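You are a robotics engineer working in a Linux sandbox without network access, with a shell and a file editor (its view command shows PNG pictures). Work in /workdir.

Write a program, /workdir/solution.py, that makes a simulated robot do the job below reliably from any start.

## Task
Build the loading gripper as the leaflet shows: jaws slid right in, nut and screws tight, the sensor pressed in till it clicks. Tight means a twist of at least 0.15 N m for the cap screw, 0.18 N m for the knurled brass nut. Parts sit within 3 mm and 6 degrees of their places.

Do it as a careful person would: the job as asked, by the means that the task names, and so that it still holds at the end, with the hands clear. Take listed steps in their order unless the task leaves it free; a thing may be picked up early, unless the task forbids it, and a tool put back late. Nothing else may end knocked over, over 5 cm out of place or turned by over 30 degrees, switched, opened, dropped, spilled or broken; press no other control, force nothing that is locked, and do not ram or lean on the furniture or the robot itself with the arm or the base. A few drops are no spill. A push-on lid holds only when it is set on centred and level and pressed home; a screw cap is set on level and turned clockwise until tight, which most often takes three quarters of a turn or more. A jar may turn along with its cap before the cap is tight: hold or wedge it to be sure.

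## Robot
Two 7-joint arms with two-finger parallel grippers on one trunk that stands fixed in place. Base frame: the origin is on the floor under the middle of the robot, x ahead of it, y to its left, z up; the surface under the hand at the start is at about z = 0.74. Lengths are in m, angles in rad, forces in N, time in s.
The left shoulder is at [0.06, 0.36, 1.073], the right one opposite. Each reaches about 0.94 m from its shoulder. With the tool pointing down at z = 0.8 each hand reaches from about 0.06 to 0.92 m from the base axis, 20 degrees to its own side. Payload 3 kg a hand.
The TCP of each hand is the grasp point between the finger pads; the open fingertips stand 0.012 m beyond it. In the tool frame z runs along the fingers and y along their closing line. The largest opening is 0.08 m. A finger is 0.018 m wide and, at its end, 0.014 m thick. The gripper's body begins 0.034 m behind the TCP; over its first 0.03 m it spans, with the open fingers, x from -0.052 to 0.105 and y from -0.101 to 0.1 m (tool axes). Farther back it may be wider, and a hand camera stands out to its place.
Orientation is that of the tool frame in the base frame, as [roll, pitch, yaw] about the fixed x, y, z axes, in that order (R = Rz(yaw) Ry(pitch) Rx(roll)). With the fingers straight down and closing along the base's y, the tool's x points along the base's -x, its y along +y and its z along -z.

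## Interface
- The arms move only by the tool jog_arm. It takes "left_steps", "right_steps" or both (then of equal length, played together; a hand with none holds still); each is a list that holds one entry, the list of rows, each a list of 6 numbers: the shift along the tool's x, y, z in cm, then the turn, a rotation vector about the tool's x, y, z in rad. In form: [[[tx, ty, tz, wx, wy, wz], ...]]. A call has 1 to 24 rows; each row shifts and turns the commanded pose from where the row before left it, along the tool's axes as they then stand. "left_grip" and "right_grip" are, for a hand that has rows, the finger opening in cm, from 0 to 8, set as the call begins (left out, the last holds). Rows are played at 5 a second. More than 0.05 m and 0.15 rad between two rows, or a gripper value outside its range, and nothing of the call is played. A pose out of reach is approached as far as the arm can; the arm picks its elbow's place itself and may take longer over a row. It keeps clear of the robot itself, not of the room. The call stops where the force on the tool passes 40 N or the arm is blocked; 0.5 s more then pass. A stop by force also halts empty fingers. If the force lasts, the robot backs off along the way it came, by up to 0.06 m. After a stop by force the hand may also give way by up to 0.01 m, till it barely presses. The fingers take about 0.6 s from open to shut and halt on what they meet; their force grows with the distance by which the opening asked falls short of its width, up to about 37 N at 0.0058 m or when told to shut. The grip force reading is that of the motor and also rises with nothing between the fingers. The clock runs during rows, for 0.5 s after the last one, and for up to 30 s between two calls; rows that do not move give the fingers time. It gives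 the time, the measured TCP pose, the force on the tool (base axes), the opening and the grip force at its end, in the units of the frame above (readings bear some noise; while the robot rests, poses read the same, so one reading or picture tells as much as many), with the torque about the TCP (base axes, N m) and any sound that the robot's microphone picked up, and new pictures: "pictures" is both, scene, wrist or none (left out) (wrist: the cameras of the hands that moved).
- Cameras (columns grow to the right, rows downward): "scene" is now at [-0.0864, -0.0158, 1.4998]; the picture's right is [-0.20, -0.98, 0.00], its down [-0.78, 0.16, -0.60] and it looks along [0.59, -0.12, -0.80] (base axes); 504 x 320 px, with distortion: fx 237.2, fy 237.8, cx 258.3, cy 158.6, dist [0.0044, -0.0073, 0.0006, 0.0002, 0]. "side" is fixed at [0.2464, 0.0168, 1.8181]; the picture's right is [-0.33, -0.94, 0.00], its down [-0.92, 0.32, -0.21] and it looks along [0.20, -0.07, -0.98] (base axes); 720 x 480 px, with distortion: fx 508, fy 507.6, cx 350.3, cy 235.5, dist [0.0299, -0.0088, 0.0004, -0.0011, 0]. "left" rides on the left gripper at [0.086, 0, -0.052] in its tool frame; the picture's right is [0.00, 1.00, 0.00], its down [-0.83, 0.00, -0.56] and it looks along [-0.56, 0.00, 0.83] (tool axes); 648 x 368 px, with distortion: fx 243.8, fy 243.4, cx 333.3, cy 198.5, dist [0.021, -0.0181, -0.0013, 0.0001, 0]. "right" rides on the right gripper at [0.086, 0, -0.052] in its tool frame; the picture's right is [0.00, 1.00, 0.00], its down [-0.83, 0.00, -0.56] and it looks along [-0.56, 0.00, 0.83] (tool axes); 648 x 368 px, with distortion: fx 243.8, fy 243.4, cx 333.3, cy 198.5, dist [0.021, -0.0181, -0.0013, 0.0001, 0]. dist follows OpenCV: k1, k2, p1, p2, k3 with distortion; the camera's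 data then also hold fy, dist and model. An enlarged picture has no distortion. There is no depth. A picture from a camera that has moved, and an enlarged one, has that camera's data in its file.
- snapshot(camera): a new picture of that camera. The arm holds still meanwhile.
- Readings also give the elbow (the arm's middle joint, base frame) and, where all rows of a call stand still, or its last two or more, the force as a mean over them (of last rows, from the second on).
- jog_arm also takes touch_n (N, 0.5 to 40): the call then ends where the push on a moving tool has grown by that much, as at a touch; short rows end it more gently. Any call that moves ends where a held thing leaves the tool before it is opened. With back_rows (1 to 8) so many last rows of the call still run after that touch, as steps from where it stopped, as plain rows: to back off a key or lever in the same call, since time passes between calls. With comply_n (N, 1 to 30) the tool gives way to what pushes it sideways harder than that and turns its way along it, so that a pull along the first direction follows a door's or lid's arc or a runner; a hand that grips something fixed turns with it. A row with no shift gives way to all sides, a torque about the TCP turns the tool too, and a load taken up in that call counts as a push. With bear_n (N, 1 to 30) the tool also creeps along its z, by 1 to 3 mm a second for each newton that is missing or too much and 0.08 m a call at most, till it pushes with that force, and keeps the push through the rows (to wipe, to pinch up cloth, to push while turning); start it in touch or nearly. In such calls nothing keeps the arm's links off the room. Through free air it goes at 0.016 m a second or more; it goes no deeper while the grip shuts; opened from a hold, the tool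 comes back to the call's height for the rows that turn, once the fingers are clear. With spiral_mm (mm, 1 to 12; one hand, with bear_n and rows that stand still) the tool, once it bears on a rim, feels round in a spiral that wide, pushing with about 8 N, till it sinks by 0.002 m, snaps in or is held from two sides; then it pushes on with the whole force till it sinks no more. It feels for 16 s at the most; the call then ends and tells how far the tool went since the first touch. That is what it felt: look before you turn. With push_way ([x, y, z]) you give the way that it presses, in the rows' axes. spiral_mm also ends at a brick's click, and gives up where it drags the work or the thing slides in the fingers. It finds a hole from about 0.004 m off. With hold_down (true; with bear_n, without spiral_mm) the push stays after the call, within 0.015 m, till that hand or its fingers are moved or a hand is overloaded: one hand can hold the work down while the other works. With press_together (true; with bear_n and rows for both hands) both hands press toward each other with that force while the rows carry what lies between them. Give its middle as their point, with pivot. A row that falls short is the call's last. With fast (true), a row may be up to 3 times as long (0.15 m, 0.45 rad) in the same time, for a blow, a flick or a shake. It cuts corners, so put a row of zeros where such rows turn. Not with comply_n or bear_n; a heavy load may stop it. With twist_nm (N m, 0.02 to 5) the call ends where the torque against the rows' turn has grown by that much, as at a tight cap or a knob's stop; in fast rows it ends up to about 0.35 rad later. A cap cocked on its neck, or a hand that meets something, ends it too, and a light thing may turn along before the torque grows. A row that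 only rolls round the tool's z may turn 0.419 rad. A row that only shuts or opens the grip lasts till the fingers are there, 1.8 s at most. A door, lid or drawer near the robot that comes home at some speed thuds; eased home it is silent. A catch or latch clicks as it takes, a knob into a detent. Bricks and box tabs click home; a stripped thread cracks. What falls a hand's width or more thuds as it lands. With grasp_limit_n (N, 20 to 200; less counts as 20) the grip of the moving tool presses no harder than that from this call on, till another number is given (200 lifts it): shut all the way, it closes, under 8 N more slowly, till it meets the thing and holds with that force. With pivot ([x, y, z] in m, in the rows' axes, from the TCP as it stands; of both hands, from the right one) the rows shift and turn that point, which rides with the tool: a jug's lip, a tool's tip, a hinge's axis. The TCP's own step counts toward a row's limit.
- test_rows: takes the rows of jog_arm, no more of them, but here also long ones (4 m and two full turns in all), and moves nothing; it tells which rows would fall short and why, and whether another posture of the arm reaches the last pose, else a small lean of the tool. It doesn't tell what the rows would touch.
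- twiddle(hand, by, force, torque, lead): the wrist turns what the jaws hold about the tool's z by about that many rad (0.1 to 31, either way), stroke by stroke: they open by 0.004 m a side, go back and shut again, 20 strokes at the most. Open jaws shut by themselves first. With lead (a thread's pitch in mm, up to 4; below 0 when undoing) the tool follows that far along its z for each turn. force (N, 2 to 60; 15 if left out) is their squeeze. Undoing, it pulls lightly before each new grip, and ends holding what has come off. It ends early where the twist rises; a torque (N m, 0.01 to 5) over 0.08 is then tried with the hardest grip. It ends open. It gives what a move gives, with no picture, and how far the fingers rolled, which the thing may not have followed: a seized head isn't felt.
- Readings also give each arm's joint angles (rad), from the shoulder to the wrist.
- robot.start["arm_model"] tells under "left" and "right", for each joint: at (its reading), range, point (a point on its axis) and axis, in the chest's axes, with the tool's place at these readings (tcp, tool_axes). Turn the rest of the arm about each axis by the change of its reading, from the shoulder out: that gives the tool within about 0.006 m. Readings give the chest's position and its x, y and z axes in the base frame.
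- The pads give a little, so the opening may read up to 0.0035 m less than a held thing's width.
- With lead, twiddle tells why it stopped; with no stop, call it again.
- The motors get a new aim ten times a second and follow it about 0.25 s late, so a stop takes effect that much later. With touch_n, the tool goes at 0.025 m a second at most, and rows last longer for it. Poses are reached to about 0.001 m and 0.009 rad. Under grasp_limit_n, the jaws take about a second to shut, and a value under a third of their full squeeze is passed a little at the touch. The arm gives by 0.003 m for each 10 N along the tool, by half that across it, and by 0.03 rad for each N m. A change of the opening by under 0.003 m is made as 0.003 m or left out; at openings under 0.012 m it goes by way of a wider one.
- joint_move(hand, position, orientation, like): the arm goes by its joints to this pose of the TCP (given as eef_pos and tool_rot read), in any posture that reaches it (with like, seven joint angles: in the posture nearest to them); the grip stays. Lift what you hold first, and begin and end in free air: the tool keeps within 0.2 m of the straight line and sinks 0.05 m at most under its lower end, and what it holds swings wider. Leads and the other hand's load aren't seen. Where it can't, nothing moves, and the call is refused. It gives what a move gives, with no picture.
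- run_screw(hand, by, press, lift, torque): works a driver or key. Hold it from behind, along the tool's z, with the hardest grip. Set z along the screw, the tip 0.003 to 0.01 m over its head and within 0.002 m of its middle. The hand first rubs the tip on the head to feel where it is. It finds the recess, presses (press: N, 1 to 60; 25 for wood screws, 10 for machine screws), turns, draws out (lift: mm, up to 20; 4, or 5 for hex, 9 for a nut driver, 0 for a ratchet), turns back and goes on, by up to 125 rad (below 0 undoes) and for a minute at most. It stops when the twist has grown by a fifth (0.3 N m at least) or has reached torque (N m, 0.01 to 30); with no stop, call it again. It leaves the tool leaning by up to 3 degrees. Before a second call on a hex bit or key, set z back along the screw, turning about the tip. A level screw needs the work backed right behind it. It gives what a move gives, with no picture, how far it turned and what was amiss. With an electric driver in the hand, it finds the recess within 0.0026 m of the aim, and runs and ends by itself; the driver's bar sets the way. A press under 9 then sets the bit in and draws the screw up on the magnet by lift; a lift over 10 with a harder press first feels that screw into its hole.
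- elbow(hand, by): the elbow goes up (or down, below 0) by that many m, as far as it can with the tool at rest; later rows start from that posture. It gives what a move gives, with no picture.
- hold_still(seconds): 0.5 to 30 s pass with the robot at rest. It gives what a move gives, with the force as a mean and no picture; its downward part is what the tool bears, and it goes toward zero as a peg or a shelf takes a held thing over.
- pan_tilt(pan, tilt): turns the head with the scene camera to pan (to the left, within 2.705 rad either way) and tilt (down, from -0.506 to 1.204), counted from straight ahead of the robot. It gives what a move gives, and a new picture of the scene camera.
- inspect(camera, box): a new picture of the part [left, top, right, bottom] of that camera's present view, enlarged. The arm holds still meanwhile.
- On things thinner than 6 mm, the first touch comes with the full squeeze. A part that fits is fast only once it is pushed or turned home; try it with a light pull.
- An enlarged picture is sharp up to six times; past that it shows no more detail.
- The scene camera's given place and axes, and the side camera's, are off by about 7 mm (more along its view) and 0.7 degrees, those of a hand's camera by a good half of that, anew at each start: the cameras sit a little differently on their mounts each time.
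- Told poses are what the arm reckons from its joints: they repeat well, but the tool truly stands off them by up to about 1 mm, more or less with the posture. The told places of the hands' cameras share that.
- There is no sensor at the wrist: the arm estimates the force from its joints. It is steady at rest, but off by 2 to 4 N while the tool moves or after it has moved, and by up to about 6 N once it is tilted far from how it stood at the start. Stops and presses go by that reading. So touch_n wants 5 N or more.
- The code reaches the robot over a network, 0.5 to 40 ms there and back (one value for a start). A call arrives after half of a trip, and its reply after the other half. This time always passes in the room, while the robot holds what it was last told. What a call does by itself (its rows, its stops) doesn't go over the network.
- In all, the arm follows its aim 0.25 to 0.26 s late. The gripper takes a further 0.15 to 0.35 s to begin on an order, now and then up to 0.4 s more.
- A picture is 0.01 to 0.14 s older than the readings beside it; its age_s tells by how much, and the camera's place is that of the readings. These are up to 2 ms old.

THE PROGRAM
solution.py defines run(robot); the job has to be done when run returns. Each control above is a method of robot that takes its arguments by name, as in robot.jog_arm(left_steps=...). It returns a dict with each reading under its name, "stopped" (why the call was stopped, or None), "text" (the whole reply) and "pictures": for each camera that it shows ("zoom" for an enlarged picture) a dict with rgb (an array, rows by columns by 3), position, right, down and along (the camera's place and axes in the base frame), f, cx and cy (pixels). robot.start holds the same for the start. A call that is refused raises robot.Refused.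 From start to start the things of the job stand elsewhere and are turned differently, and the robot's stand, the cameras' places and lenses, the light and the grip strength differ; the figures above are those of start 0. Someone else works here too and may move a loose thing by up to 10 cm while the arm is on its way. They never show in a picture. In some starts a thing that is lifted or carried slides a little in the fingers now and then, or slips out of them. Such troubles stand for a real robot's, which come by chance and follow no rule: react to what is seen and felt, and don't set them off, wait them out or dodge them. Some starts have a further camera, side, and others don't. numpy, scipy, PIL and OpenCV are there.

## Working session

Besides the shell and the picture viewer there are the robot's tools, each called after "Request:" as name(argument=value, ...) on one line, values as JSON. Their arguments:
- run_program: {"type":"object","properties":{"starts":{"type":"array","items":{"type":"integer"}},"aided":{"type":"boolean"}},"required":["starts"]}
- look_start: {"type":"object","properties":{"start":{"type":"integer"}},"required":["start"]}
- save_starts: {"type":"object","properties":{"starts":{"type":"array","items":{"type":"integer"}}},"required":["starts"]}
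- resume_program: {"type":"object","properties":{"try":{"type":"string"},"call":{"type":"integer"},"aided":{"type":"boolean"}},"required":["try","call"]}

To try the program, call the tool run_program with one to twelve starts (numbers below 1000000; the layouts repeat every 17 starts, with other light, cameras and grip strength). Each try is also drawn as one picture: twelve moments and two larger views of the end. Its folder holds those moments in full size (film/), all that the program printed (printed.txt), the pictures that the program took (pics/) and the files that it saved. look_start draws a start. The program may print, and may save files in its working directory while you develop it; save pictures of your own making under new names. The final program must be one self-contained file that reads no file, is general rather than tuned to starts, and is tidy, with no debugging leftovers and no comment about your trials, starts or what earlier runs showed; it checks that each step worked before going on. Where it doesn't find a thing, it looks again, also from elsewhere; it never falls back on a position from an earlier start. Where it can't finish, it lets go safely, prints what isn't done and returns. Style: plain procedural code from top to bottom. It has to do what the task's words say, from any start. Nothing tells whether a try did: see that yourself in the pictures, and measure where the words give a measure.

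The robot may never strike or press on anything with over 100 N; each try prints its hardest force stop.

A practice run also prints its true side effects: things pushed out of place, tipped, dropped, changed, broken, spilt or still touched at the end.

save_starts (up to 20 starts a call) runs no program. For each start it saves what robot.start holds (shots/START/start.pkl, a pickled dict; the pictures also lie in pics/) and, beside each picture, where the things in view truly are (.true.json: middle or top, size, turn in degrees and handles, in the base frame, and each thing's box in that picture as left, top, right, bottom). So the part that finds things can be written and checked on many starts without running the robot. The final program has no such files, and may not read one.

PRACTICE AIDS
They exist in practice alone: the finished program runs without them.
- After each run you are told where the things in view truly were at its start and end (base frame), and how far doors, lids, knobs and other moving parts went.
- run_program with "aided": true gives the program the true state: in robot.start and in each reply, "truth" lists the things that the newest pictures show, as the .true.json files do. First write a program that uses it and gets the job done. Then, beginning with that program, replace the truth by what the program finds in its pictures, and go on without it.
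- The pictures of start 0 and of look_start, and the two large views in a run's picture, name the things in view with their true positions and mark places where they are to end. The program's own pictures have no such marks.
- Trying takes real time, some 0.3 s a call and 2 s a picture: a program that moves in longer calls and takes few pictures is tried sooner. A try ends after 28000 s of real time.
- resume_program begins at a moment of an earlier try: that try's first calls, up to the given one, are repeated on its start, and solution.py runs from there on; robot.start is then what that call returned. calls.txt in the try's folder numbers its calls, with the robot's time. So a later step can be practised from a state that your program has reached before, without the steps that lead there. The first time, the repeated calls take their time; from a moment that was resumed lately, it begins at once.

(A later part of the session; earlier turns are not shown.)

```bash
cd /workdir; cat src/55*
```

```text
# ---------------------------------------------------------------- choosing hand and grip

# Ways to hold each kind: a point on it (mm), the closing line, the width there (mm), the angles (degrees) about that line
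# at which the hand may come, the places on the pads (x, z in mm) for that point, and a cost.
LEANS, ALL_ROUND = (0, -15, 15, -30, 30, -45, 45), range(-180, 180, 15)
DEEP, TIP = [(0, 4), (0, 7)], [(0, 7), (-4.5, 7.5), (4.5, 7.5)]
HOLDS = {'ring': [((0, 0, 17), Y, 32, LEANS, DEEP, 0), ((0, 0, 12), Y, 32, range(-60, 61, 15), DEEP, 0.5)],
         'buffer': [((0, 0, 7.5), Y, 26, range(-60, 61, 15), [(0, 5.5)] + TIP, 0)],
         'nut': [((0, 0, 6.5), Y, 26.6, range(-60, 61, 15), TIP, 0)],
         'star': [((0, 0, 9.5), Y, 24, (0,), [(0, 8)], 0), ((0, 0, 10), Y, 24, LEANS[1:5], [(-4, 9), (4, 9)], 1.5),
                  ((30, 0, 2.5), Y, 9.6, ALL_ROUND, [(0, 10), (-7, 10), (7, 10)], 2)],
         'jaw': [((0, 0, 22), Y, 18.1, LEANS, [(0, 6)] + TIP[1:], 0), ((12, 0, 22), Y, 18.1, LEANS, [(0, 6)] + TIP[1:], 0.4),
                 ((-12, 0, 22), Y, 18.1, LEANS[:1], [(0, 6)], 0.8), ((0, 0, 15), X, 52, ALL_ROUND, TIP, 1)],
         'finger': [((-21.5, 0, 36), Y, 22, range(-75, 76, 15), DEEP[:1], 0), ((4, 0, 5.5), Y, 22, LEANS, TIP, 0.5),
                    ((-21.5, 0, 18), Y, 22, ALL_ROUND, TIP, 1), ((-3, 0, 5), X, 46, ALL_ROUND, TIP, 1)],
         'screw': [((0, 0, 21), Y, 13, np.arange(-180, 180, 7.5), [(0, 9), (-3, 9), (3, 9), (-5, 9), (5, 9)], 0),
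                   ((0, 0, 12.8), (-0.164, 0, 0.986), 26.2, LEANS[:5], [(0, 8.7), (-5, 9.5), (5, 9.5)], 1)],
         'sensor': [((0, 0, 37), Y, 16, np.arange(-112.5, 113, 7.5), [(0, 3)] + TIP, 0),
                    ((0, 0, 23), Z, 46, LEANS[:5], [(0, 7), (-5, 8), (5, 8)], 1.5)],
         'key': [((0, 0, 95.4), Y, 17.8, (0,), [(0, 3)], 0), ((0, 0, 95.4), X, 71.6, range(-90, 91, 15), [(0, 7)], 3)]}
PLAY = 5 * MM  # between each open finger and the thing
SPINS = [turn(Z * angle * DEG) for angle in range(0, 360, 15)]


def grip_table(grips):
    return dict(zip(('pose', 'width', 'cost'), map(np.array, zip(*grips))))


def make_grips(kind):
    """Tool poses in the thing's axes that leave the thing itself clear of the hand."""
    grips, shape = [], SHAPES[kind]
    cloud = np.vstack([shape['edges'][:, :3], shape['corners']])
    for point, line, width, angles, spots, cost in HOLDS[kind]:
        line = unit(np.array(line, float))
        square = -Z if abs(line[2]) < 0.5 else np.cross(line, Y)
        boxes = np.array(finger_boxes((width + 0.7) * MM, width * MM + 2 * PLAY) + HAND_BOXES) * MM
        for angle in angles:
            for closing in (line, -line):
                axes, coming = shift(*np.array(point) * MM), apply(turn(line * angle * DEG), square)
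                axes[:3, :3] = np.c_[np.cross(closing, coming), closing, coming]
                for x, z in spots:
                    pose = axes @ shift(-x * MM, 0, -z * MM)
                    local = apply(inv(pose), cloud)[:, None]
                    if not ((local > boxes[..., 0]) & (local < boxes[..., 1])).all(2).any():
                        grips.append((pose, width * MM, cost + 0.05 * abs(x) + 0.03 * z))
    return grip_table(grips)


GRIPS = {kind: make_grips(kind) for kind in HOLDS}


def alike(kind, pose):
    """All the poses in which the thing looks and works the same."""
    period = KINDS[kind][2]
    if period:
        return [pose @ turn(Z * angle * DEG) for angle in range(0, 360, period)]
    if abs(pose[2, 2]) < 0.9:
        pose = pose @ turn(Z * np.arctan2(pose[2, 1], pose[2, 0]))
    flipped = [pose @ shift(z=2 * SHAPES[kind]['middle'][2]) @ turn(X * np.pi)] if kind in ('ring', 'buffer', 'nut') else []
    return [one @ spin for one in [pose] + flipped for spin in SPINS]


def site(poses, lifts=(0,), **more):
    """A place where a thing is taken or left.

    lifts: heights over it (mm) at which the thing may be let go; sweep: other poses, relative to the thing's, that the hand
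    passes there; centred: whether the thing's axis has to be the tool's; on: the thing that takes it;
    entry: how far it goes into or over that; at: what it then counts as."""
    return {'poses': np.array(poses), 'lifts': lifts, 'sweep': [np.eye(4)], 'centred': False, 'on': None, **more}


def crowding(poses, widths, reliefs):
    """A cost for how near the hand comes to other things in each pose; endless where it would touch."""
    costs = np.zeros(len(poses))
    for width in set(widths):
        rows = np.flatnonzero(widths == width)
        fingers = headroom(reliefs, carried(poses[rows], box_points(finger_boxes(width, width + 2 * PLAY), 3))) > 0.45 * MM
        costs[rows] = np.array([np.inf, 2, 0.8, 0.25, 0])[fingers.sum(1)]
    rows = np.flatnonzero(np.isfinite(costs))
    palm = headroom(reliefs[1:], carried(poses[rows], PALM_POINTS))
    costs[rows] += np.where(palm[:, 0] < 0.5 * MM, np.inf, np.clip(1 - palm[:, 1] / (8 * MM), 0, 2) + 0.4 * (palm[:, 2] < 8 * MM))
    return costs


def hover_over(pose):
    return raised(pose, max(0.06, state['table'] + 0.19 - pose[2, 3]))


def rate(grips, place, reliefs, hands=HANDS):
    """For each hand and grip: the cost of holding the thing at that place, the thing's pose then, and the joint angles."""
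    count, tools = len(grips['pose']), place['poses'][:, None] @ grips['pose']
    fit = (tools[..., 2, 2] < -np.cos(77 * DEG)) & (np.abs(tools[..., 2, 1]) < 0.2)
    if place['centred']:
        aside = np.linalg.norm(np.cross(grips['pose'][:, :3, 3], grips['pose'][:, :3, 2]), axis=1)
        fit &= (grips['pose'][:, 2, 2] < -np.cos(3 * DEG)) & (aside < 2.5 * MM)
    ways, rows = np.nonzero(fit)
    poses, costs = place['poses'][ways], np.full(len(rows), np.inf)
    for lift in place['lifts']:
        todo = np.flatnonzero(~np.isfinite(costs))
        poses[todo] = raised(place['poses'][ways[todo]], lift * MM)
        costs[todo] = 0.08 * lift + np.max([crowding(poses[todo] @ step @ grips['pose'][rows[todo]], grips['width'][rows[todo]],
                                                     reliefs) for step in place['sweep']], axis=0)
    tilts = np.arccos(np.clip(-tools[ways, rows, 2, 2], -1, 1))
    costs += grips['cost'][rows] / 2 + 0.5 * tilts + 1.1 * tilts ** 2
    best = {'cost': np.full((2, count), np.inf), 'pose': np.zeros((2, count, 4, 4)), 'joints': np.zeros((2, count, 7)), 'site': place}
    for h, hand in enumerate(HANDS):
        free = np.flatnonzero(np.isfinite(costs))
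        if hand not in hands or not len(free):
            continue
        held = grips['pose'][rows[free]]
        joints, margin = postures(hand, poses[free] @ held)
        for other in [poses[free] @ step @ held for step in place['sweep'][1:]] + [np.array([*map(hover_over, poses[free] @ held)])]:
            margin = np.minimum(margin, postures(hand, other, joints, 14)[1])
        margin[headroom(reliefs[-1:], arm_points(hand, joints))[:, 0] < 0] = -1
        total = np.where(margin < 0.06, np.inf, costs[free] + 3 * np.maximum(0.45 - margin, 0) + 0.08 * np.abs(joints[:, 6] - 0.8))
        for i in np.argsort(-total):
            best['cost'][h, rows[free[i]]], best['pose'][h, rows[free[i]]] = total[i], poses[free[i]]
            best['joints'][h, rows[free[i]]] = joints[i]
    return best


def stand_site():
    if not things_of('stand'):
        raise Trouble('the key\'s stand is nowhere to be seen')
    pose = placed(state['key at first'], apply(pose_of('stand'), Z * KEY_SEAT * MM))
    return site([pose], (0.5,), on=things_of('stand')[0], at='stand', entry=(40 - KEY_SEAT) * MM)


def upright_sites(thing):
    """The free holes in which the thing can be stood up, to be taken anew."""
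    if thing['kind'] == 'key':
        return [stand_site()] if things_of('stand') and thing['at'] != 'stand' else []
    if thing['kind'] not in ('screw', 'sensor') or thing['at'] == 'rack':
        return []
    return [site(alike(thing['kind'], seat), (0.5, 4, 7, 9, 11), on=rack, at='rack', entry=(RACK_TOP * MM + state['table'] - seat[2, 3]))
            for rack in things_of('rack') for seat in rack_seats(thing['kind'], rack['pose'])
            if all(np.linalg.norm((other['pose'] - seat)[:2, 3]) > 10 * MM for other in things_of('screw', 'sensor', at='rack'))]


def open_spot(aim, radius, reliefs):
    """A place on the table before the body with room for a thing of that radius, near the aim."""
    room = cv2.distanceTransform(np.uint8(reliefs[0] == 0), cv2.DIST_L2, 3) * MM
    grid = np.stack(np.meshgrid(np.arange(-0.19, 0.03, 0.01), np.arange(-0.32, 0.33, 0.01)), -1).reshape(-1, 2) + pose_of('chuck')[:2, 3]
    room = room[tuple(np.int32((grid - RELIEF_CORNER) / MM).T)] - radius
    return grid[np.argmax(np.minimum(room, 0.06) - 0.2 * np.linalg.norm(grid - aim, axis=1))]


def table_sites(thing, pose, reliefs):
    """Open places on the table, in the middle and on the thing's side, with the thing turned every way."""
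    kind, sites = thing['kind'], []
    usual = apply(turn(rotvec(pose)), unit(np.array(FACES[kind][0], float)))[2] < -0.98
    for aim in ((0.47, 0), (0.48, 0.22 * np.sign(pose[1, 3]))):
        spot = open_spot(aim, SHAPES[kind]['radius'], reliefs)
        for face in FACES[kind][:1 if usual or kind not in ('jaw', 'finger') else 4]:
            rest = resting(kind, face)
            for yaw in range(0, max(KINDS[kind][2] if abs(rest[2, 2]) > 0.999 else 360, 1), 60):
                sites.append(site(alike(kind, shift(*spot, state['table']) @ turn(Z * yaw * DEG) @ rest), (0.3,), at='table', entry=0))
    return sites


def leg_to(rating, grips, h, g):
    return {'hand': HANDS[h], 'grip': grips['pose'][g], 'width': grips['width'][g], 'site': rating['site'],
            'to': rating['pose'][h, g], 'to joints': rating['joints'][h, g]}


def plan(thing, goal, effort):
    """The first leg of the cheapest way to the goal, or None. Effort 0: directly; 1: also by way of holes; 2: of the table."""
    kind, reliefs = thing['kind'], relief(thing)
    grips = GRIPS[kind]
    start = rate(grips, site(alike(kind, thing['pose'])), reliefs)
    start['cost'] += [[0.3 * (np.linalg.norm(gap(tool(hand), parking(hand))[:3]) < 0.05)] for hand in HANDS]
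    for hand, tried in thing.get('tried', []):
        start['cost'][HANDS.index(hand)] += 1.5 * (np.linalg.norm((grips['pose'] - tried)[:, :3, :3], axis=(1, 2)) < 0.5)
    places = [goal] + (upright_sites(thing) if effort > 0 else []) + (table_sites(thing, thing['pose'], reliefs) if effort > 1 else [])
    ends, togo = [rate(grips, place, reliefs) for place in places], [0.0] + [np.inf] * (len(places) - 1)
    for _ in range(3):
        togo = [0.0] + [min(np.min(a['cost'] + b['cost']) + 3 + rest for b, rest in zip(ends, togo)) for a in ends[1:]]
    totals = np.array([start['cost'] + end['cost'] + rest for end, rest in zip(ends, togo)])
    i, h, g = np.unravel_index(totals.argmin(), totals.shape)
    if np.isfinite(totals.min()):
        return {**leg_to(ends[i], grips, h, g), 'thing': thing, 'cost': totals.min(), 'from': start['pose'][h, g],
                'from joints': start['joints'][h, g]}


def choose_leg(kind, goal):
    """The first leg for whichever loose thing of this kind is the easiest to bring to the goal."""
    for effort, enough in enumerate((5, 12, np.inf)):
        legs = [plan(thing, goal, effort) for thing in things_of(kind) if thing['at'] != 'fitted']
        leg = min(filter(None, legs), key=lambda leg: leg['cost'], default=None)
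        if leg and leg['cost'] < enough:
            note('plan', kind, leg['hand'], 'to', leg['site']['at'], round(leg['cost'], 2), middle_of(leg['thing']),
                 'tilts', [round(np.arccos(min(1, -(leg[e] @ leg['grip'])[2, 2])) / DEG) for e in ('from', 'to')], 'grip', leg['grip'][:3, 3] / MM)
            return leg
    raise Trouble(f'no hand can take a {kind} to its place')


def onward_leg(hand, goals):
    """The leg for a thing as it sits in the hand: to a goal, else to a place where it can be taken anew; or None."""
    thing, hold = state['held'][hand]
    grips, reliefs = grip_table([(inv(hold), reading(hand, 'width') + 0.5 * MM, 0)]), relief()
    for places in (goals, upright_sites(thing), table_sites(thing, tool(hand) @ hold, reliefs)):
        best = min((rate(grips, place, reliefs, [hand]) for place in places), key=lambda rating: rating['cost'].min(), default=None)
        if best and np.isfinite(best['cost'].min()):
            note('onward', thing['kind'], hand, 'to', best['site']['at'], round(best['cost'].min(), 2))
            return leg_to(best, grips, HANDS.index(hand), 0)


def go_over(poses, height, width=0.0, without=None, **more):
    """Takes the hand that does it most easily to that height over one of these tool poses. Returns the hand and the pose."""
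    rating = rate(grip_table([(np.eye(4), width, 0)]), site(poses, **more), relief(without))
    costs = rating['cost'][:, 0] + [0.5 * (np.linalg.norm(gap(tool(hand), parking(hand))[:3]) < 0.05) for hand in HANDS]
    if not np.isfinite(costs.min()):
        raise Trouble('no hand can get there')
    h = costs.argmin()
    travel(HANDS[h], raised(rating['pose'][h, 0], height), rating['joints'][h, 0])
    return HANDS[h], rating['pose'][h, 0]
```

```bash
cd /workdir; cat src/60*
```

```text
# ---------------------------------------------------------------- measuring from near by

def close_up(hand, thing, margin=8 * MM, pose=None):
    return zoom_on(hand, apply(thing['pose'] if pose is None else pose, SHAPES[thing['kind']]['corners']), margin)


def resight_body(hand):
    """Measures the body afresh with this hand's camera; all that sits on it follows."""
    chuck, shape = things_of('chuck')[0], SHAPES['chuck']
    view = zoom_on(hand, apply(chuck['pose'], shape['corners'][shape['corners'][:, 2] >= 0]), 0)
    seen, share = fit_pose(view, shape, chuck['pose'], [1 * MM, 1 * MM, 1 * MM, 1e-5, 1e-5, 0.005], screens(view, chuck), 2.5 * MM)
    note('  body', gap(chuck['pose'], seen) / MM, round(share, 2))
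    if share > 0.35:
        change = seen @ inv(chuck['pose'])
        for thing in state['things']:
            if thing['at'] == 'fitted' or thing['kind'] in ('chuck', 'holder', 'plate'):
                thing['pose'] = change @ thing['pose']
    return seen


def still_there(view, thing):
    shape, others = SHAPES[thing['kind']], screens(view, thing)
    if shown_share(view, shape, thing['pose'], others) < 0.85:
        return True
    starts = (thing['pose'], scan(view, shape, thing['pose'], 7 * MM, others=others)[1])
    return any(likeness(view, shape, settle(view, shape, start, others), others) > 0.25 for start in starts)


def review(hand):
    """Looks whether the loose things near the hand are still where they were."""
    view = photograph(hand, WIDE)
    near = [thing for thing in state['things'] if thing['at'] == 'table' and np.linalg.norm((thing['pose'] - tool(hand))[:2, 3]) < 0.22]
    gone = [thing for thing in near if not still_there(view, thing) and not still_there(close_up(hand, thing, 15 * MM), thing)]
    for thing in gone:
        show(view, SHAPES[thing['kind']], thing['pose'])
        forget(thing)
    if gone:
        raise Trouble(f'the {gone[0]["kind"]} has been moved')


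def sight_loose(hand, thing):
    """Measures a loose thing. Returns the move that leads from its old pose to the new."""
    view, shape = close_up(hand, thing), SHAPES[thing['kind']]
    others = screens(view, thing)
    starts = [thing['pose'], scan(view, shape, thing['pose'], 6 * MM, others=others, coloured=False)[1]]
    poses = [settle(view, shape, settle(view, shape, start, others), others, 1 * MM) for start in starts]
    score, seen = max(((edge_share(view, shape, pose, others), pose) for pose in poses), key=lambda pair: pair[0])
    if abs(seen[2, 2]) > 0.99:
        seen = unspun(thing['kind'], seen, thing['pose'])
    note('  sight', thing['kind'], gap(thing['pose'], seen) / MM, round(score, 2))
    show(view, shape, seen, others)
    if score < 0.35:
        forget(next((base for base in things_of(thing['at'])), thing))
        raise Trouble(f'the {thing["kind"]} is not where it was')
    change, thing['pose'] = seen @ inv(thing['pose']), seen
    return change


def sight_held(hand):
    """Measures how the held thing sits in the fingers."""
    thing, hold = state['held'][hand]
    shape = SHAPES[thing['kind']]
    view = close_up(hand, thing, 7 * MM, tool(hand) @ hold)
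    others, pads, pose = screens(view, thing), view['tool'] @ shift(z=7 * MM), view['tool'] @ hold

    def fitted(start):
        seen = fit_pose(view, shape, start, [2 * MM, 0.3 * MM, 2 * MM, 0.01, 0.06, 0.01], others, 1 * MM, pads)[0]
        return edge_share(view, shape, seen, others) - 8 * np.linalg.norm(gap(pads, seen @ inv(pose) @ pads)[:3]), seen
    score, seen = fitted(pose)
    first = score
    if score < 0.8:
        tried = [scan(view, shape, pads @ turn(Y * angle * DEG) @ inv(pads) @ pose, 9 * MM, pads[:3, [0, 2]].T, others, False)
                 for angle in range(-30, 31, 3)]
        score, seen = max([(score, seen)] + [fitted(start) for start in best_of(tried, 4)], key=lambda pair: pair[0])
    seen = unspun(thing['kind'], seen, pose)
    note('  held', gap(pads, seen @ inv(pose) @ pads) / MM, round(first, 2), round(score, 2), reading(hand, 'width') / MM)
    show(view, shape, seen, others)
    if score < 0.35:
        thing['puts'] = np.inf
        raise Trouble(f'it is not clear how the {thing["kind"]} sits in the fingers')
    state['held'][hand] = (thing, inv(view['tool']) @ seen)


def sight_base(hand, base):
    """Measures the thing that is to take the held one. Returns its pose."""
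    if base['at'] in ('fixed', 'fitted'):
        seen = resight_body(hand)
        if base['kind'] == 'chuck':
            return seen
    view = close_up(hand, base, 5 * MM)
    shape, others, loose = SHAPES[base['kind']], screens(view, base), base['at'] == 'table'
    starts = [base['pose'], scan(view, shape, base['pose'], 5 * MM, others=others, coloured=False)[1]]
    poses = [fit_pose(view, shape, start, [1 * MM, 1 * MM, (1 if loose else 0.3) * MM, 0.002, 0.002, 0.02], others, 2 * MM)[0]
             for start in starts]
    score, seen = max(((edge_share(view, shape, pose, others) - 0.05 * i, pose) for i, pose in enumerate(poses)), key=lambda pair: pair[0])
    note('  base', base['kind'], gap(base['pose'], seen) / MM, round(score, 2))
    show(view, shape, seen, others)
    if score < 0.3:
        if loose:
            forget(base)
        raise Trouble(f'the {base["kind"]} is not where it was')
    base['pose'] = levelled(seen, base['pose'])
    return seen


def sight_fitted(hand, thing):
    """Measures a thing on the body. Returns its pose and how well that agrees with the picture."""
    resight_body(hand)
    view, shape = close_up(hand, thing, 10 * MM), SHAPES[thing['kind']]
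    others, outward = screens(view, thing), unit(np.cross(Z, thing['pose'][:3, 1]))
    starts = [thing['pose'], scan(view, shape, thing['pose'], 9 * MM, (outward, Z), others, False)[1]]
    poses = [unspun(thing['kind'], fit_pose(view, shape, start, [2 * MM] * 3 + [0.01, 0.01, 0.1], others, 2.5 * MM)[0], start)
             for start in starts]
    score, seen = max(((edge_share(view, shape, pose, others) - 0.08 * i, pose) for i, pose in enumerate(poses)), key=lambda pair: pair[0])
    note('  fitted', thing['kind'], gap(thing['pose'], seen) / MM, round(score, 2))
    show(view, shape, seen, others)
    return seen, score


def look_at(thing):
    """Brings a camera to look at a thing on the body from outside. Returns the hand."""
    point = middle_of(thing)
    out = point - pose_of('chuck')[:3, 3]
    yaws = np.arctan2(out[1], out[0]) + np.pi + np.arange(-30, 31, 15) * DEG if np.linalg.norm(out[:2]) > 0.02 else np.arange(12) * 30 * DEG
    height = max(point[2] + 0.08, pose_of('chuck')[2, 3] + 0.115)
    hand = go_over([shift(*point[:2], height) @ turn(Z * yaw) @ DOWN for yaw in yaws], 0, 0.06)[0]
    if reading(hand, 'width') < 0.055:
        grip(hand, 0.06)
    return hand


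def sits(thing, seen, score):
    off = gap(thing['pose'], seen)
    return score > 0.35 and np.linalg.norm(off[:2]) < 2.2 * MM and abs(off[2]) < 2.5 * MM and np.linalg.norm(off[3:]) < 5 * DEG


def confirm(hand, thing):
    """Checks that a thing that has been fitted sits in its place; if not, it counts as loose again."""
    seen, score = sight_fitted(hand, thing)
    if not sits(thing, seen, score):
        seen, score = sight_fitted(look_at(thing), thing)
    if sits(thing, seen, score) or (thing['kind'] == 'jaw' and score > 0.35 and abs(gap(thing['pose'], seen)[2]) < 2.5 * MM):
        thing['pose'] = levelled(seen, thing['pose'])
        return
    thing.update(pose=seen, at='table')
    if score < 0.5:
        forget(thing)
    raise Trouble(f'the {thing["kind"]} does not sit in its place')


# ---------------------------------------------------------------- taking and leaving things

def arrive(hand, target, speed=0.1, **options):
    """A straight move in free air."""
    for _ in range(3):
        reply = move(hand, target, speed, **options)
        if reply['stopped']:
            raise Trouble(f'the {hand} hand met something: {reply["stopped"]}')
        miss = gap(tool(hand), target)
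        note('  arrive', _, miss / MM)
        if np.linalg.norm(miss[:3]) < 1.1 * MM + speed / 100 and np.linalg.norm(miss[3:]) < 0.011:
            return
        state['aim'][hand] = tool(hand)
        options.pop('opening', None)
    if np.linalg.norm(miss[:3]) > 2.5 * MM:
        raise Trouble(f'the {hand} hand cannot get there')


def creep(hand, target, speed, force=8.0):
    """A slow straight move that ends at a touch. Returns how far the hand stayed short of the target.

    The force reading drifts as the arm moves, so a touch counts only if the hand is held up a second time."""
    for _ in range(2):
        reply = move(hand, target, speed, touch_n=force)
        short = np.linalg.norm(gap(tool(hand), target)[:3])
        note('  creep', gap(tool(hand), target) / MM, reading(hand, 'force'), (reply['stopped'] or '')[:60], heard(reply))
        if not reply['stopped'] or short < 2 * MM:
            break
        speed = min(speed, 0.006)
    return short


def grip(hand, opening, squeeze=200):
    jog(hand, [STILL], opening, grasp_limit_n=squeeze)
    return float(reading(hand, 'width'))


def heard(reply):
    return str(reply.get('sound', '')) + ' '.join(line for line in reply['text'].splitlines() if 'sound' in line.lower() or 'click' in line.lower())


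def take(leg):
    thing, hand, pose = leg['thing'], leg['hand'], leg['from']
    thing.setdefault('tried', []).append((hand, leg['grip']))
    travel(hand, hover_over(pose @ leg['grip']), leg['from joints'])
    if reading(hand, 'width') < 0.055:
        grip(hand, 0.06)
    review(hand)
    pose = sight_loose(hand, thing) @ pose
    tip = apply(pose @ leg['grip'], [(x, 0, 12 * MM) for x in (-9 * MM, 9 * MM)])[:, 2].min()
    over = apply(pose, SHAPES[thing['kind']]['corners'])[:, 2].max() + 8 * MM - tip
    arrive(hand, raised(pose @ leg['grip'], over), 0.15, opening=leg['width'] + 2 * PLAY)
    pose = sight_loose(hand, thing) @ pose
    grasp = pose @ leg['grip']
    arrive(hand, raised(grasp, over - 4 * MM), 0.03)
    if creep(hand, raised(grasp, 3 * MM), 0.025) > 2 * MM or creep(hand, grasp, 0.005) > 2 * MM:
        raise Trouble(f'the fingers came down on something by the {thing["kind"]}')
    aside = gap(tool(hand), grasp)[:3] * [1, 0, 1]
    width = grip(hand, 0, 20 if thing['kind'] == 'buffer' else 200)
    note('  grip', width / MM, reading(hand, 'grip_force'), reading(hand, 'force'))
    if not leg['width'] - 4 * MM < width < leg['width'] + 1.5 * MM:
        raise Trouble(f'the fingers missed the {thing["kind"]}')
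    state['held'][hand] = (thing, shift(*aside) @ inv(leg['grip']))
    thing.update(at='hand', puts=0)
    lifted = raised(grasp, 0.02)
    jog(hand, rows_to(state['aim'][hand], lifted, 0.035) + rows_to(lifted, hover_over(grasp), 0.1))
    sight_held(hand)


def let_go(hand, pose, at):
    """Opens the fingers on a thing that then rests at this pose, and draws the hand up."""
    thing = state['held'].pop(hand)[0]
    thing.update(pose=pose, at=at)
    grip(hand, reading(hand, 'width') + 2 * PLAY + 1 * MM)
    move(hand, raised(tool(hand), 0.02), 0.05)
    move(hand, hover_over(tool(hand)), 0.15, opening=0.06)


def has_slid(leg):
    slide = gap(np.eye(4), shift(z=-7 * MM) @ state['held'][leg['hand']][1] @ leg['grip'] @ shift(z=7 * MM))
    return np.linalg.norm(slide[:3]) > 2 * MM or np.linalg.norm(slide[3:]) > 4 * DEG


def bring(leg):
    """Carries the held thing over its place and measures both. Returns the thing's pose for letting go, and at rest."""
    hand, place = leg['hand'], leg['site']
    base = place['on']['pose'] if place['on'] else np.eye(4)
    local, lift = inv(base) @ leg['to'], leg['to'][2, 3] - place['poses'][0][2, 3]
    travel(hand, raised(leg['to'] @ leg['grip'], max(place['entry'] - lift, 0) + place.get('above', 0.045)), leg['to joints'])
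    if place['on']:
        base = sight_base(hand, place['on'])
    else:
        review(hand)
    sight_held(hand)
    if has_slid(leg):
        raise Trouble('it has slid in the fingers')
    return base @ local, raised(base @ local, -lift)


def downward(hand):
    return (-tool(hand)[2, :3]).tolist()


def enter(hand, mouth, depth):
    """Takes the held thing that far into or over what takes it, feeling for the way if it lands on the rim.

    mouth is the tool's pose when the two just meet. Returns the sideways shift that the tool was led by."""
    arrive(hand, raised(mouth, 2.5 * MM), 0.04)
    if creep(hand, raised(mouth, -depth), 0.005, 8) > depth - 2.5 * MM:
        reply = jog(hand, [STILL] * 3, bear_n=9, spiral_mm=3.5, push_way=downward(hand))
        note('  spiral', (tool(hand) - mouth)[:3, 3] / MM, reply['text'].splitlines()[-1])
        if mouth[2, 3] - tool(hand)[2, 3] < 2.5 * MM:
            raise Trouble('it does not go in')
    aside = (tool(hand) - mouth)[:2, 3]
    return shift(*aside * (np.linalg.norm(aside) > 0.7 * MM))


def lower(leg):
    """Sets the held thing down or puts it over or into what takes it."""
    hand, (pose, rest) = leg['hand'], bring(leg)
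    back = inv(state['held'][hand][1])
    mouth, end = raised(rest, leg['site']['entry']) @ back, pose @ back
    way = mouth[2, 3] - end[2, 3]
    if way > 4 * MM:
        end = enter(hand, mouth, min(way, 6 * MM)) @ end
    else:
        arrive(hand, raised(end, 4 * MM), 0.04)
    if way > 12 * MM and creep(hand, raised(end, 3 * MM), 0.02, 12) > 3 * MM:
        raise Trouble('it does not go down')
    if tool(hand)[2, 3] > end[2, 3] + 0.5 * MM and creep(hand, end, 0.005, 8) > 2.5 * MM:
        raise Trouble('it does not go home')
    let_go(hand, rest, leg['site']['at'])


def put_down(hand):
    """Lays the held thing on an open part of the table by touch, however it sits in the fingers."""
    thing, hold = state['held'][hand]
    spot = open_spot((0.47, 0.15 * SIDE[hand]), SHAPES[thing['kind']]['radius'], relief())
    reach = np.linalg.norm(apply(hold, SHAPES[thing['kind']]['corners']), axis=1).max()
    pose = shift(*spot, state['table'] + 13 * MM) @ DOWN
    travel(hand, raised(pose, reach + 0.04))
    creep(hand, pose, 0.012, 6)
    let_go(hand, tool(hand) @ hold, 'table')
    forget(thing)


def lift_clear(hand):
    """Draws a hand straight up from whatever it was doing; it lets go of what does not come along."""
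    state['aim'][hand] = tool(hand)
    thing, hold = state['held'].get(hand, (None, np.eye(4)))
    if min(tool(hand)[2, 3], (tool(hand) @ hold)[2, 3] + 0.03) > state['table'] + 0.165:
        return
    if thing and creep(hand, raised(tool(hand), 0.025), 0.015, 12) > 5 * MM:
        let_go(hand, tool(hand) @ hold, 'table')
        return
    if not thing and reading(hand, 'grip_force') > 10 and reading(hand, 'width') > 2.5 * MM:
        grip(hand, reading(hand, 'width') + 2 * PLAY)
    move(hand, hover_over(tool(hand)), 0.08)


def persist(tries, step, *arguments):
    """Does a step; after a trouble it lifts the hands, looks for what is lost and has another go."""
    for attempt in range(tries):
        try:
            for hand in HANDS if attempt else ():
                lift_clear(hand)
            look_again(thoroughly=False)
            return step(*arguments)
        except Trouble as trouble:
            print(f'Trouble: {trouble}.')
            note('TROUBLE', trouble)
    raise Trouble(f'{tries} goes have failed')


def next_leg(kind, goal):
    """Sees to it that a thing of this kind is in a hand, and returns the leg that it goes next."""
    for hand, (thing, _) in list(state['held'].items()):
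        if thing['puts'] < np.inf:
            sight_held(hand)
            leg = onward_leg(hand, [goal] if thing['puts'] < 3 and thing['kind'] == kind else [])
            if leg and thing['puts'] < 5:
                return leg
        put_down(hand)
    if all(thing['at'] == 'fitted' for thing in things_of(kind)):
        look_again(thoroughly=True)
    if all(thing['at'] == 'fitted' for thing in things_of(kind)):
        raise Trouble(f'a {kind} is nowhere to be seen')
    leg = choose_leg(kind, goal)
    take(leg)
    return next_leg(kind, goal) if has_slid(leg) else leg


def carry(kind, place, put):
    """Takes a thing of this kind to its place, by way of others if it has to be taken anew, and fits it by put."""
    for _ in range(5):
        goal = place()
        leg = next_leg(kind, goal)
        thing = state['held'][leg['hand']][0]
        thing['puts'] += 1
        if leg['site'] is goal:
            put(leg)
            if thing['at'] == 'fitted':
                confirm(leg['hand'], thing)
            thing.update(puts=0, tried=[])
            return thing
        lower(leg)
    raise Trouble(f'the {kind} does not get to its place')


def deliver(kind, place, put=lower):
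    return persist(8, carry, kind, place, put)
```

```bash
cd /workdir; cat src/70*; cat dev/env.py dev/lg.sh
```

```text
# ---------------------------------------------------------------- the steps of the leaflet
# Heights are in mm over the floor of the slots, or over the foot of the part that takes the next.

POST_TOP, JAW_OUT, NUT_START, NUT_HOME, SCREW_START, SCREW_HOME, SENSOR_HOME = 50.5, 42, 59, 51, -0.5, -7.5, 35
PITCH = 1.25
NUT_TWIST, SCREW_TWIST = 0.26, 0.45  # well over what counts as tight, since the arm only estimates the twist


def slot(i):
    return pose_of('chuck') @ turn(Z * 120 * i * DEG)


def on_slot(kind, i):
    """The fitted thing of this kind on a slot."""
    return max(things_of(kind, at='fitted'), key=lambda thing: (inv(slot(i)) @ thing['pose'])[0, 3])


def post_site(kind, height, lifts):
    poses = [slot(0) @ shift(z=height * MM) @ turn(Z * np.pi / 3) @ spin for spin in SPINS[::8 if kind == 'star' else 1]]
    return site(poses, lifts, on=things_of('chuck')[0], at='fitted', entry=(POST_TOP - height) * MM)


def fit_ring():
    deliver('ring', lambda: post_site('ring', 0, (0.5, 4, 6, 8, 10)))


def slide_in(leg):
    """Sets the held jaw's nose on the ledge and slides it along its slot to the ring."""
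    hand, pose = leg['hand'], bring(leg)[0]
    back = inv(state['held'][hand][1])
    arrive(hand, pose @ shift(51 * MM, 0, 3 * MM) @ back, 0.05)
    creep(hand, pose @ shift(51 * MM, 0, -0.3 * MM) @ back, 0.005)
    for out, speed in ((40, 0.007), (22, 0.02), (3, 0.02), (-1.5, 0.004)):
        if creep(hand, pose @ shift(out * MM, 0, -0.3 * MM) @ back, speed, 14 if out > 0 else 10) > 3.5 * MM:
            move(hand, pose @ shift(53 * MM) @ back, 0.02)
            raise Trouble('the jaw sticks in its slot')
    let_go(hand, pose, 'fitted')


def push_jaw(i):
    """Pushes a jaw that stands out of its place in again with the shut fingers, and checks it."""
    jaw = on_slot('jaw', i)
    riders = [thing for thing in things_of('jaw', 'finger', 'screw', at='fitted') if (inv(slot(i)) @ thing['pose'])[0, 3] > 0]
    shown = next((thing for thing in riders if thing['kind'] == 'finger'), jaw)
    for _ in range(3):
        out = (inv(slot(i)) @ shown['pose'])[0, 3] - (JAW_OUT + 6 * (shown is not jaw)) * MM
        note('jaw', i, 'out', out / MM)
        if out < 1.2 * MM:
            return
        behind = slot(i) @ shift((JAW_OUT + 26 + 9 + 4) * MM + out, 0, (17 + 12) * MM)
        hand, pose = go_over([behind @ turn(Z * yaw) @ DOWN for yaw in (0, np.pi)], 0.07)
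        arrive(hand, raised(pose, 0.03), opening=0)
        if creep(hand, pose, 0.02) > 2 * MM:
            raise Trouble('the fingers do not get behind the jaw')
        creep(hand, shift(*-slot(i)[:3, 0] * (out + 6 * MM)) @ pose, 0.005, 10)
        move(hand, pose, 0.03)
        move(hand, hover_over(pose))
        for thing in riders:
            thing['pose'] = shift(*-slot(i)[:3, 0] * out) @ thing['pose']
        shown['pose'] = levelled(sight_fitted(look_at(shown), shown)[0], shown['pose'])
    raise Trouble('a jaw does not stay in')


def fit_jaws():
    for i in range(3):
        deliver('jaw', lambda: site([slot(i) @ shift(JAW_OUT * MM)], sweep=[shift(x * MM) for x in (0, 25, 52)], on=things_of('chuck')[0],
                                    at='fitted', entry=0, above=0.08), slide_in)
        persist(2, push_jaw, i)
        checkpoint(f'jaw{i}')


def fit_buffer():
    deliver('buffer', lambda: post_site('buffer', 24, (0.5, 4)))


def fit_star():
    deliver('star', lambda: post_site('star', 38, (0.3,)))


def start_nut(leg):
    """Sets the held nut on its thread and gives it half a turn."""
    hand, pose = leg['hand'], bring(leg)[0]
    hold = state['held'][hand][1]
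    arrive(hand, raised(pose, 7 * MM) @ inv(hold), 0.04)
    creep(hand, raised(pose, 3 * MM) @ inv(hold), 0.005)
    jog(hand, [STILL] * 8, bear_n=6)
    if (tool(hand) @ hold - pose)[2, 3] > 2.2 * MM:
        jog(hand, [STILL] * 3, bear_n=8, spiral_mm=3)
    note('  nut on', gap(pose, tool(hand) @ hold) / MM, reading(hand, 'force'))
    if (tool(hand) @ hold - pose)[2, 3] > 2.2 * MM:
        raise Trouble('the nut does not go on its thread')
    jog(hand, [gap(np.eye(4), hold @ turn(-Z * 0.14) @ inv(hold))] * 22, bear_n=6)
    note('  nut turned', gap(pose, tool(hand) @ hold) / MM, reading(hand, 'force'))
    let_go(hand, raised(pose, -0.5 * MM), 'fitted')


def twist_held(hand, angle):
    """Grips, turns on by that angle while the pads slip, and opens. Returns the twist that the thing withstood."""
    grip(hand, 0)
    jog(hand, [[0, 0, 0, 0, 0, 0.03]] * int(angle / 0.03))
    loaded = reading(hand, 'torque')[2]
    grip(hand, reading(hand, 'width') + 2 * PLAY)
    note('  twist', loaded - reading(hand, 'torque')[2], reading(hand, 'force'))
    return loaded - reading(hand, 'torque')[2]


def tighten_nut():
    nut = things_of('nut')[0]
    hand, pose = go_over([shift(*nut['pose'][:2, 3], nut['pose'][2, 3] + 13.5 * MM) @ spin @ DOWN for spin in SPINS], 0.05, 26.6 * MM, nut)
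    height = (inv(pose_of('chuck')) @ nut['pose'])[2, 3] / MM
    resight_body(hand)
    for _ in range(6):
        grasp = placed(turn(Z * heading(tool(hand) @ DOWN)) @ DOWN, apply(pose_of('chuck'), Z * (height + 13.5) * MM))
        if tool(hand)[2, 3] > grasp[2, 3] + 0.02:
            arrive(hand, raised(grasp, 0.015), 0.06, opening=0.038)
        if creep(hand, grasp, 0.015) > 2 * MM:
            raise Trouble('the fingers came down on the nut')
        reply = call('twiddle', hand=hand, by=31, force=25, lead=PITCH, torque=NUT_TWIST)
        say('  twiddle', hand, reply)
        state['aim'][hand] = tool(hand)
        height = max(height - PITCH * abs(reply['fingers rolled']) / (2 * np.pi), NUT_HOME)
        nut['pose'] = pose_of('chuck') @ shift(z=height * MM)
        if 'twist' in reply['text'] and height < NUT_HOME + 2:
            arrive(hand, turn_to_middle(hand, apply(pose_of('chuck'), Z * (NUT_HOME + 13.5) * MM)), 0.02)
            if twist_held(hand, 0.36) > 0.19:
                break
    else:
        raise Trouble('the nut does not get tight')
    nut['pose'] = pose_of('chuck') @ shift(z=NUT_HOME * MM)
    move(hand, hover_over(tool(hand)), 0.1)
    grip(hand, 0.06)
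    seen, score = sight_fitted(hand, nut)
    if not sits(nut, seen, score):
        raise Trouble('the nut is not down on the star')
    sight_fitted(hand, things_of('star')[0])


def turn_to_middle(hand, point):
    """The upright tool pose at this point, with the wrist at least a radian from its ends."""
    low, high = joint_range(hand)
    roll = reading(hand, 'joint angles')[6]
    return placed(turn(Z * (heading(tool(hand) @ DOWN) + SIDE[hand] * (np.clip(roll, low[6] + 1, high[6] - 1) - roll))) @ DOWN, point)


def fit_nut():
    deliver('nut', lambda: site([pose_of('chuck') @ shift(z=NUT_START * MM) @ spin for spin in SPINS], on=things_of('chuck')[0], at='fitted',
                                entry=4 * MM, sweep=[turn(-Z * angle) for angle in (0, 1.0, 2.0, 3.1)], centred=True), start_nut)
    checkpoint('nut on')
    persist(3, tighten_nut)


def fit_fingers():
    for i in range(3):
        jaw = on_slot('jaw', i)
        deliver('finger', lambda: site([jaw['pose'] @ shift(6 * MM, 0, 27 * MM)], (0.2,), on=jaw, at='fitted', entry=7 * MM))
        checkpoint(f'finger{i}')


def screw_site(finger):
    return site(alike('screw', finger['pose'] @ shift(z=SCREW_START * MM)), (0, 2), on=finger, at='fitted', entry=(9.5 - SCREW_START) * MM)


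def key_site(finger, screw):
    """The key's tip a little over the screw's head."""
    tip = shift(*finger['pose'][:2, 3], screw['pose'][2, 3] + 30 * MM)
    return site([tip @ spin for spin in SPINS], on=finger, screw=screw, at='screw', entry=0, above=0.03, centred=True)


def screw_height(hand, screw, finger):
    """Measures how high the screw's tip stands over the finger's foot (mm)."""
    view, shape = close_up(hand, finger, 5 * MM), SHAPES['screw']
    base = fit_pose(view, SHAPES['finger'], finger['pose'], [1 * MM, 1 * MM, 0.3 * MM, 0.002, 0.002, 0.02], screens(view, finger), 2 * MM)[0]
    others, finger['pose'] = screens(view, screw), levelled(base, finger['pose'])
    poses = [fit_pose(view, shape, base @ shift(z=z * MM), [0.3 * MM, 0.3 * MM, 2 * MM] + [0.002] * 3, others, 1.5 * MM)[0]
             for z in np.arange(SCREW_HOME, 4, 2)]
    seen = max(poses, key=lambda pose: edge_share(view, shape, pose, others))
    note('  screw', gap(base, seen) / MM, round(edge_share(view, shape, seen, others), 2))
    show(view, shape, seen, others)
    if edge_share(view, shape, seen, others) < 0.35:
        raise Trouble('the screw is not to be seen in its hole')
    screw['pose'] = seen
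    return gap(base, seen)[2] / MM


def key_upright(hand, tip):
    """The tool's pose with its axis plumb and the held key's tip at this point."""
    return placed(turn(Z * heading(tool(hand) @ DOWN)) @ DOWN, tip) @ shift(*-state['held'][hand][1][:3, 3])


def drive(leg):
    """Runs a screw home with the held key till it is tight."""
    hand, finger, screw = leg['hand'], leg['site']['on'], leg['site']['screw']
    bring(leg)
    screw_height(hand, screw, finger)
    arrive(hand, key_upright(hand, apply(screw['pose'], Z * 30 * MM)), 0.04)
    for _ in range(6):
        reply = call('run_screw', hand=hand, by=60, press=10, lift=5, torque=SCREW_TWIST)
        say('  run', hand, reply)
        state['aim'][hand] = tool(hand)
        if reply['stopped'] or reply['turned'] < 5:
            break
        move(hand, key_upright(hand, (tool(hand) @ state['held'][hand][1])[:3, 3]), 0.02)
    move(hand, raised(tool(hand), 0.012), 0.02)
    move(hand, raised(tool(hand), 0.02), 0.05)
    if screw_height(hand, screw, finger) > SCREW_HOME + 0.8 or 'twist' not in (reply['stopped'] or ''):
        raise Trouble('the screw is not tight yet')


def fit_screws():
    for i in range(3):
        if i >= state.get('skip', 0):
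            deliver('screw', lambda: screw_site(on_slot('finger', i)))
            checkpoint(f'screw{i}')
    for i in range(3):
        deliver('key', lambda: key_site(on_slot('finger', i), on_slot('screw', i)), drive)
        checkpoint(f'tight{i}')
    deliver('key', stand_site)


def press_sensor():
    """Presses the sensor home with the shut fingers."""
    sensor = things_of('sensor')[0]
    top = pose_of('holder') @ shift(z=(SENSOR_HOME + 46 + 12) * MM)
    hand, pose = go_over([top @ spin @ DOWN for spin in SPINS], 0.05, without=sensor)
    resight_body(hand)
    pose = placed(pose, apply(pose_of('holder'), Z * (SENSOR_HOME + 46 + 12) * MM))
    arrive(hand, raised(pose, 0.016), 0.05, opening=0)
    say('  press', hand, move(hand, raised(pose, 0.002), 0.005, touch_n=6))
    say('  press', hand, move(hand, raised(pose, -0.012), 0.004, touch_n=34))
    note('  pressed', gap(pose, tool(hand)) / MM)
    move(hand, raised(pose, 0.02), 0.05)
    move(hand, hover_over(pose), opening=0.06)
    sensor['pose'] = pose_of('holder') @ shift(z=SENSOR_HOME * MM)
    seen, score = sight_fitted(hand, sensor)
    if not sits(sensor, seen, score):
        raise Trouble('the sensor has not gone home')


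def fit_sensor():
    holder = things_of('holder')[0]
    deliver('sensor', lambda: site(alike('sensor', holder['pose'] @ shift(z=(SENSOR_HOME + 5) * MM)), (0, 3), on=holder, at='fitted', entry=15 * MM))
    checkpoint('sensor in')
    persist(3, press_sensor)


def check_jaws():
    for i in range(3):
        finger = on_slot('finger', i)
        finger['pose'] = levelled(sight_fitted(look_at(finger), finger)[0], finger['pose'])
        push_jaw(i)


STEPS = [('finding the parts', lambda: persist(2, survey)), ('the ring', fit_ring), ('the jaws', fit_jaws), ('the buffer', fit_buffer),
         ('the star', fit_star), ('the nut', fit_nut), ('the fingers', fit_fingers), ('the screws', fit_screws),
         ('the sensor', fit_sensor), ('the last check', lambda: persist(3, check_jaws))]


def leave():
    """Leaves nothing in the hands and takes them out of the way."""
    for hand, (thing, _) in list(state['held'].items()):
        if thing['kind'] == 'key' and thing['puts'] < 5 and things_of('stand'):
            carry('key', stand_site, lower)
        else:
            put_down(hand)
    for hand in HANDS:
        travel(hand, parking(hand))


def work(steps):
    for i, (name, step) in enumerate(steps):
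        try:
            step()
            checkpoint(name)
        except Trouble as trouble:
            print(f'Stopped at {name}: {trouble}. Not done: {", ".join(name for name, _ in steps[i:])}.')
            for hand in HANDS:
                persist(2, lift_clear, hand)
            return
    print('The loading gripper is built.')


def run(robot):
    begin(robot)
    try:
        work(STEPS)
        persist(3, leave)
    except Trouble as trouble:
        print(f'The hands could not be cleared away: {trouble}.')
import sys,glob,pickle,time,json,os
for f in sorted(glob.glob('/workdir/src/[0-9]*.py')): exec(compile(open(f).read(),f,'exec'))
np.set_printoptions(precision=3,suppress=True,linewidth=170)
NAMES={'base jaw':'jaw','gripper finger':'finger','bronze ring':'ring','blue buffer':'buffer','pusher star':'star','cap screw':'screw','knurled brass nut':'nut','green sensor':'sensor','screw rack':'rack','key stand':'key'}
def survey(n):
    f=sorted(glob.glob(f'/workdir/runs/*_start{n}/survey.pkl'))[-1]
    o,t=pickle.load(open(f,'rb')); vs=[]
    for s in o:
        v=make_view(s['pic']); v.update(hand=s['hand'],tool=s['tool'],opening=0.08); vs.append(v)
    return vs,[(NAMES[x['name']],np.array(x['centre']),x) for x in t if x['name'] in NAMES]
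def save(ims,cols,W=None,name='a'):
    if W: ims=[cv2.resize(i,(W,i.shape[0]*W//i.shape[1]),interpolation=cv2.INTER_AREA if W<i.shape[1] else cv2.INTER_CUBIC) for i in ims]
    H=max(i.shape[0] for i in ims); Wm=max(i.shape[1] for i in ims); ims=[cv2.copyMakeBorder(i,0,H-i.shape[0],0,Wm-i.shape[1],0) for i in ims]
    while len(ims)%cols: ims.append(np.zeros_like(ims[0]))
    cv2.imwrite(f'/workdir/v/{name}.png',np.vstack([np.hstack(ims[i:i+cols]) for i in range(0,len(ims),cols)]))
def overlay(view,items,z=2,others=()):
    im=cv2.resize((255*(view['rgb'][...,::-1]/255)**0.8).astype(np.uint8),None,fx=z,fy=z,interpolation=cv2.INTER_CUBIC)
    for shape,pose in items:
        p,t=seen_edges(view,shape,pose,others)
        if len(p):
            px,n,o,s=find_edges(view,pose,p,t,3); m,w=choose_edges(o,s,1.0)
            for (u,v),mm,ww in zip(px,m,w):
                cv2.circle(im,(int(((u+.5)*z-.5)*16),int(((v+.5)*z-.5)*16)),12,(0,255,0) if abs(mm)<1.5 and ww>.1 else (255,0,255),-1,cv2.LINE_AA,4)
    return im
def note(*a): print(*a)
def keep(*a): pass
def restore(f):
    d,st,tr=pickle.load(open(f,'rb')); state.update(st); state['now']=st['start']; return d,tr
def prep(v):
    w=make_view(dict(rgb=v['rgb'],right=X,down=Y,along=Z,position=Z,f=v['f'],cx=0,cy=0)); w.update(v); return w
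def shot(f):
    v,kind,pose,things,held=pickle.load(open(f,'rb')); v=prep(v)
    near=min([t for t in things if t[0]==kind],key=lambda t:np.linalg.norm((t[1]-pose)[:3,3])+(t[2]!='hand')*(v['hand'] in held and held[v['hand']][0]==kind))
    others=[hand_solid(v)]+[(SHAPES[k],p if a!='hand' else v['tool']@held[v['hand']][1]) for k,p,a in things if p is not near[1] and (a!='hand' or v['hand'] in held)]
    return v,kind,pose,others,near[2]
#!/bin/bash
# lg.sh RUN [tail lines]
sed 's/  */ /g' /workdir/runs/$1*/log.txt | grep -v ' found ' | cut -c1-${3:-200} | tail -${2:-60}
```

```bash
cd /workdir; ls runs/023_start0 | head -50; tail -5 runs/023_start0/calls.txt; cat dev/e6.py; ls runs; nproc; free -g
```

```text
c8.pkl
calls.txt
film
film.png
log.txt
pics
printed.txt
s0288.jpg
s0288.pkl
s0291.jpg
s0291.pkl
s0298.jpg
s0298.pkl
s0303.jpg
s0303.pkl
s0304.jpg
s0304.pkl
s0313.jpg
s0313.pkl
solution.py
309 518.6 s jog_arm
310 519.7 s jog_arm
311 520.7 s hold_still
312 520.7 s inspect
313 520.8 s inspect
def say(tag,h,r):
    note(tag,(tool(h)[:3,3]/MM).round(1),round(heading(tool(h))/DEG),'lean',round(np.arccos(min(1,-tool(h)[2,2]))/DEG,1),'F',reading(h,'force'),'T',reading(h,'torque'),'w',reading(h,'width'),reading(h,'grip_force'),
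         [l for l in r['text'].splitlines() if not l.startswith(('left_','right_','chest','head','clock','left j','right j'))],
         [k for k in r if not k.startswith(('left_','right_','chest','head','clock'))])
def run(robot):
    resume(robot,'/workdir/runs/030_start0/c8.pkl'); state['calls']=341
    try:
        k=things_of('key')[0]; hand='right'
        stand={'kind':'stand','pose':k['pose'],'at':'table'}; state['things'].append(stand); k['at']='hand'; k.pop('patch')
        state['held'][hand]=(k,state['held'][hand][1]@shift(z=6*MM))
        sight_held(hand); note('hold',state['held'][hand][1])
        f=things_of('finger')[0]; th=things_of('screw',at='fitted')[0]
        head=shift(*apply(th['pose'],(0,0,25*MM)))
        travel(hand,raised(head@turn(Z*0.5)@DOWN,0.098+0.045))
        resight_body(hand)
        def look():
            view=close_up(hand,f,4*MM); others=screens(view,f)
            seen=fit_pose(view,SHAPES['finger'],f['pose'],[1*MM,1*MM,0.5*MM,0.002,0.002,0.02],others,2*MM)[0]
            note('finger',gap(f['pose'],seen)/MM); th['pose']=seen@inv(f['pose'])@th['pose']; f['pose']=seen
            others=screens(view,th)
            seen=fit_pose(view,SHAPES['screw'],th['pose'],[.3*MM,.3*MM,3*MM,0.002,0.002,0.002],others,8*MM)[0]; show(view,SHAPES['screw'],seen,others)
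            th['pose']=seen; note('screw',gap(f['pose'],seen)/MM)
        look()
        tip=state['held'][hand][1][:3,3]
        arrive(hand,shift(*apply(th['pose'],(0,0,30*MM)))@turn(Z*0.5)@DOWN@shift(*-tip),0.04)
        for i in range(2):
            r=call('run_screw',hand=hand,by=60,press=10,lift=5,torque=0.4); say('run',hand,r); state['aim'][hand]=tool(hand)
            sight_held(hand); look()
            if r['stopped']: break
        checkpoint('c8')
    except Trouble as e: note('TROUBLE',e); print(e)
002_start0
003_start0
004_start0
005_start0
006_start0
007_start0
008_start0
009_start0
010_start0
011_start0
011_start10
011_start14
011_start2
011_start7
011_start8
012_start1
012_start11
012_start12
012_start13
012_start15
012_start16
012_start3
012_start4
012_start5
012_start6
012_start9
013_start0
013_start8
014_start0
015_start0
016_start0
017_start0
018_start0
019_start0
020_start0
021_start0
022_start0
023_start0
024_start0
025_start0
026_start0
027_start0
028_start0
029_start0
030_start0
031_start0
2
               total        used        free      shared  buff/cache   available
Mem:               3           0           3           0           0           3
Swap:              0           0           0
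```

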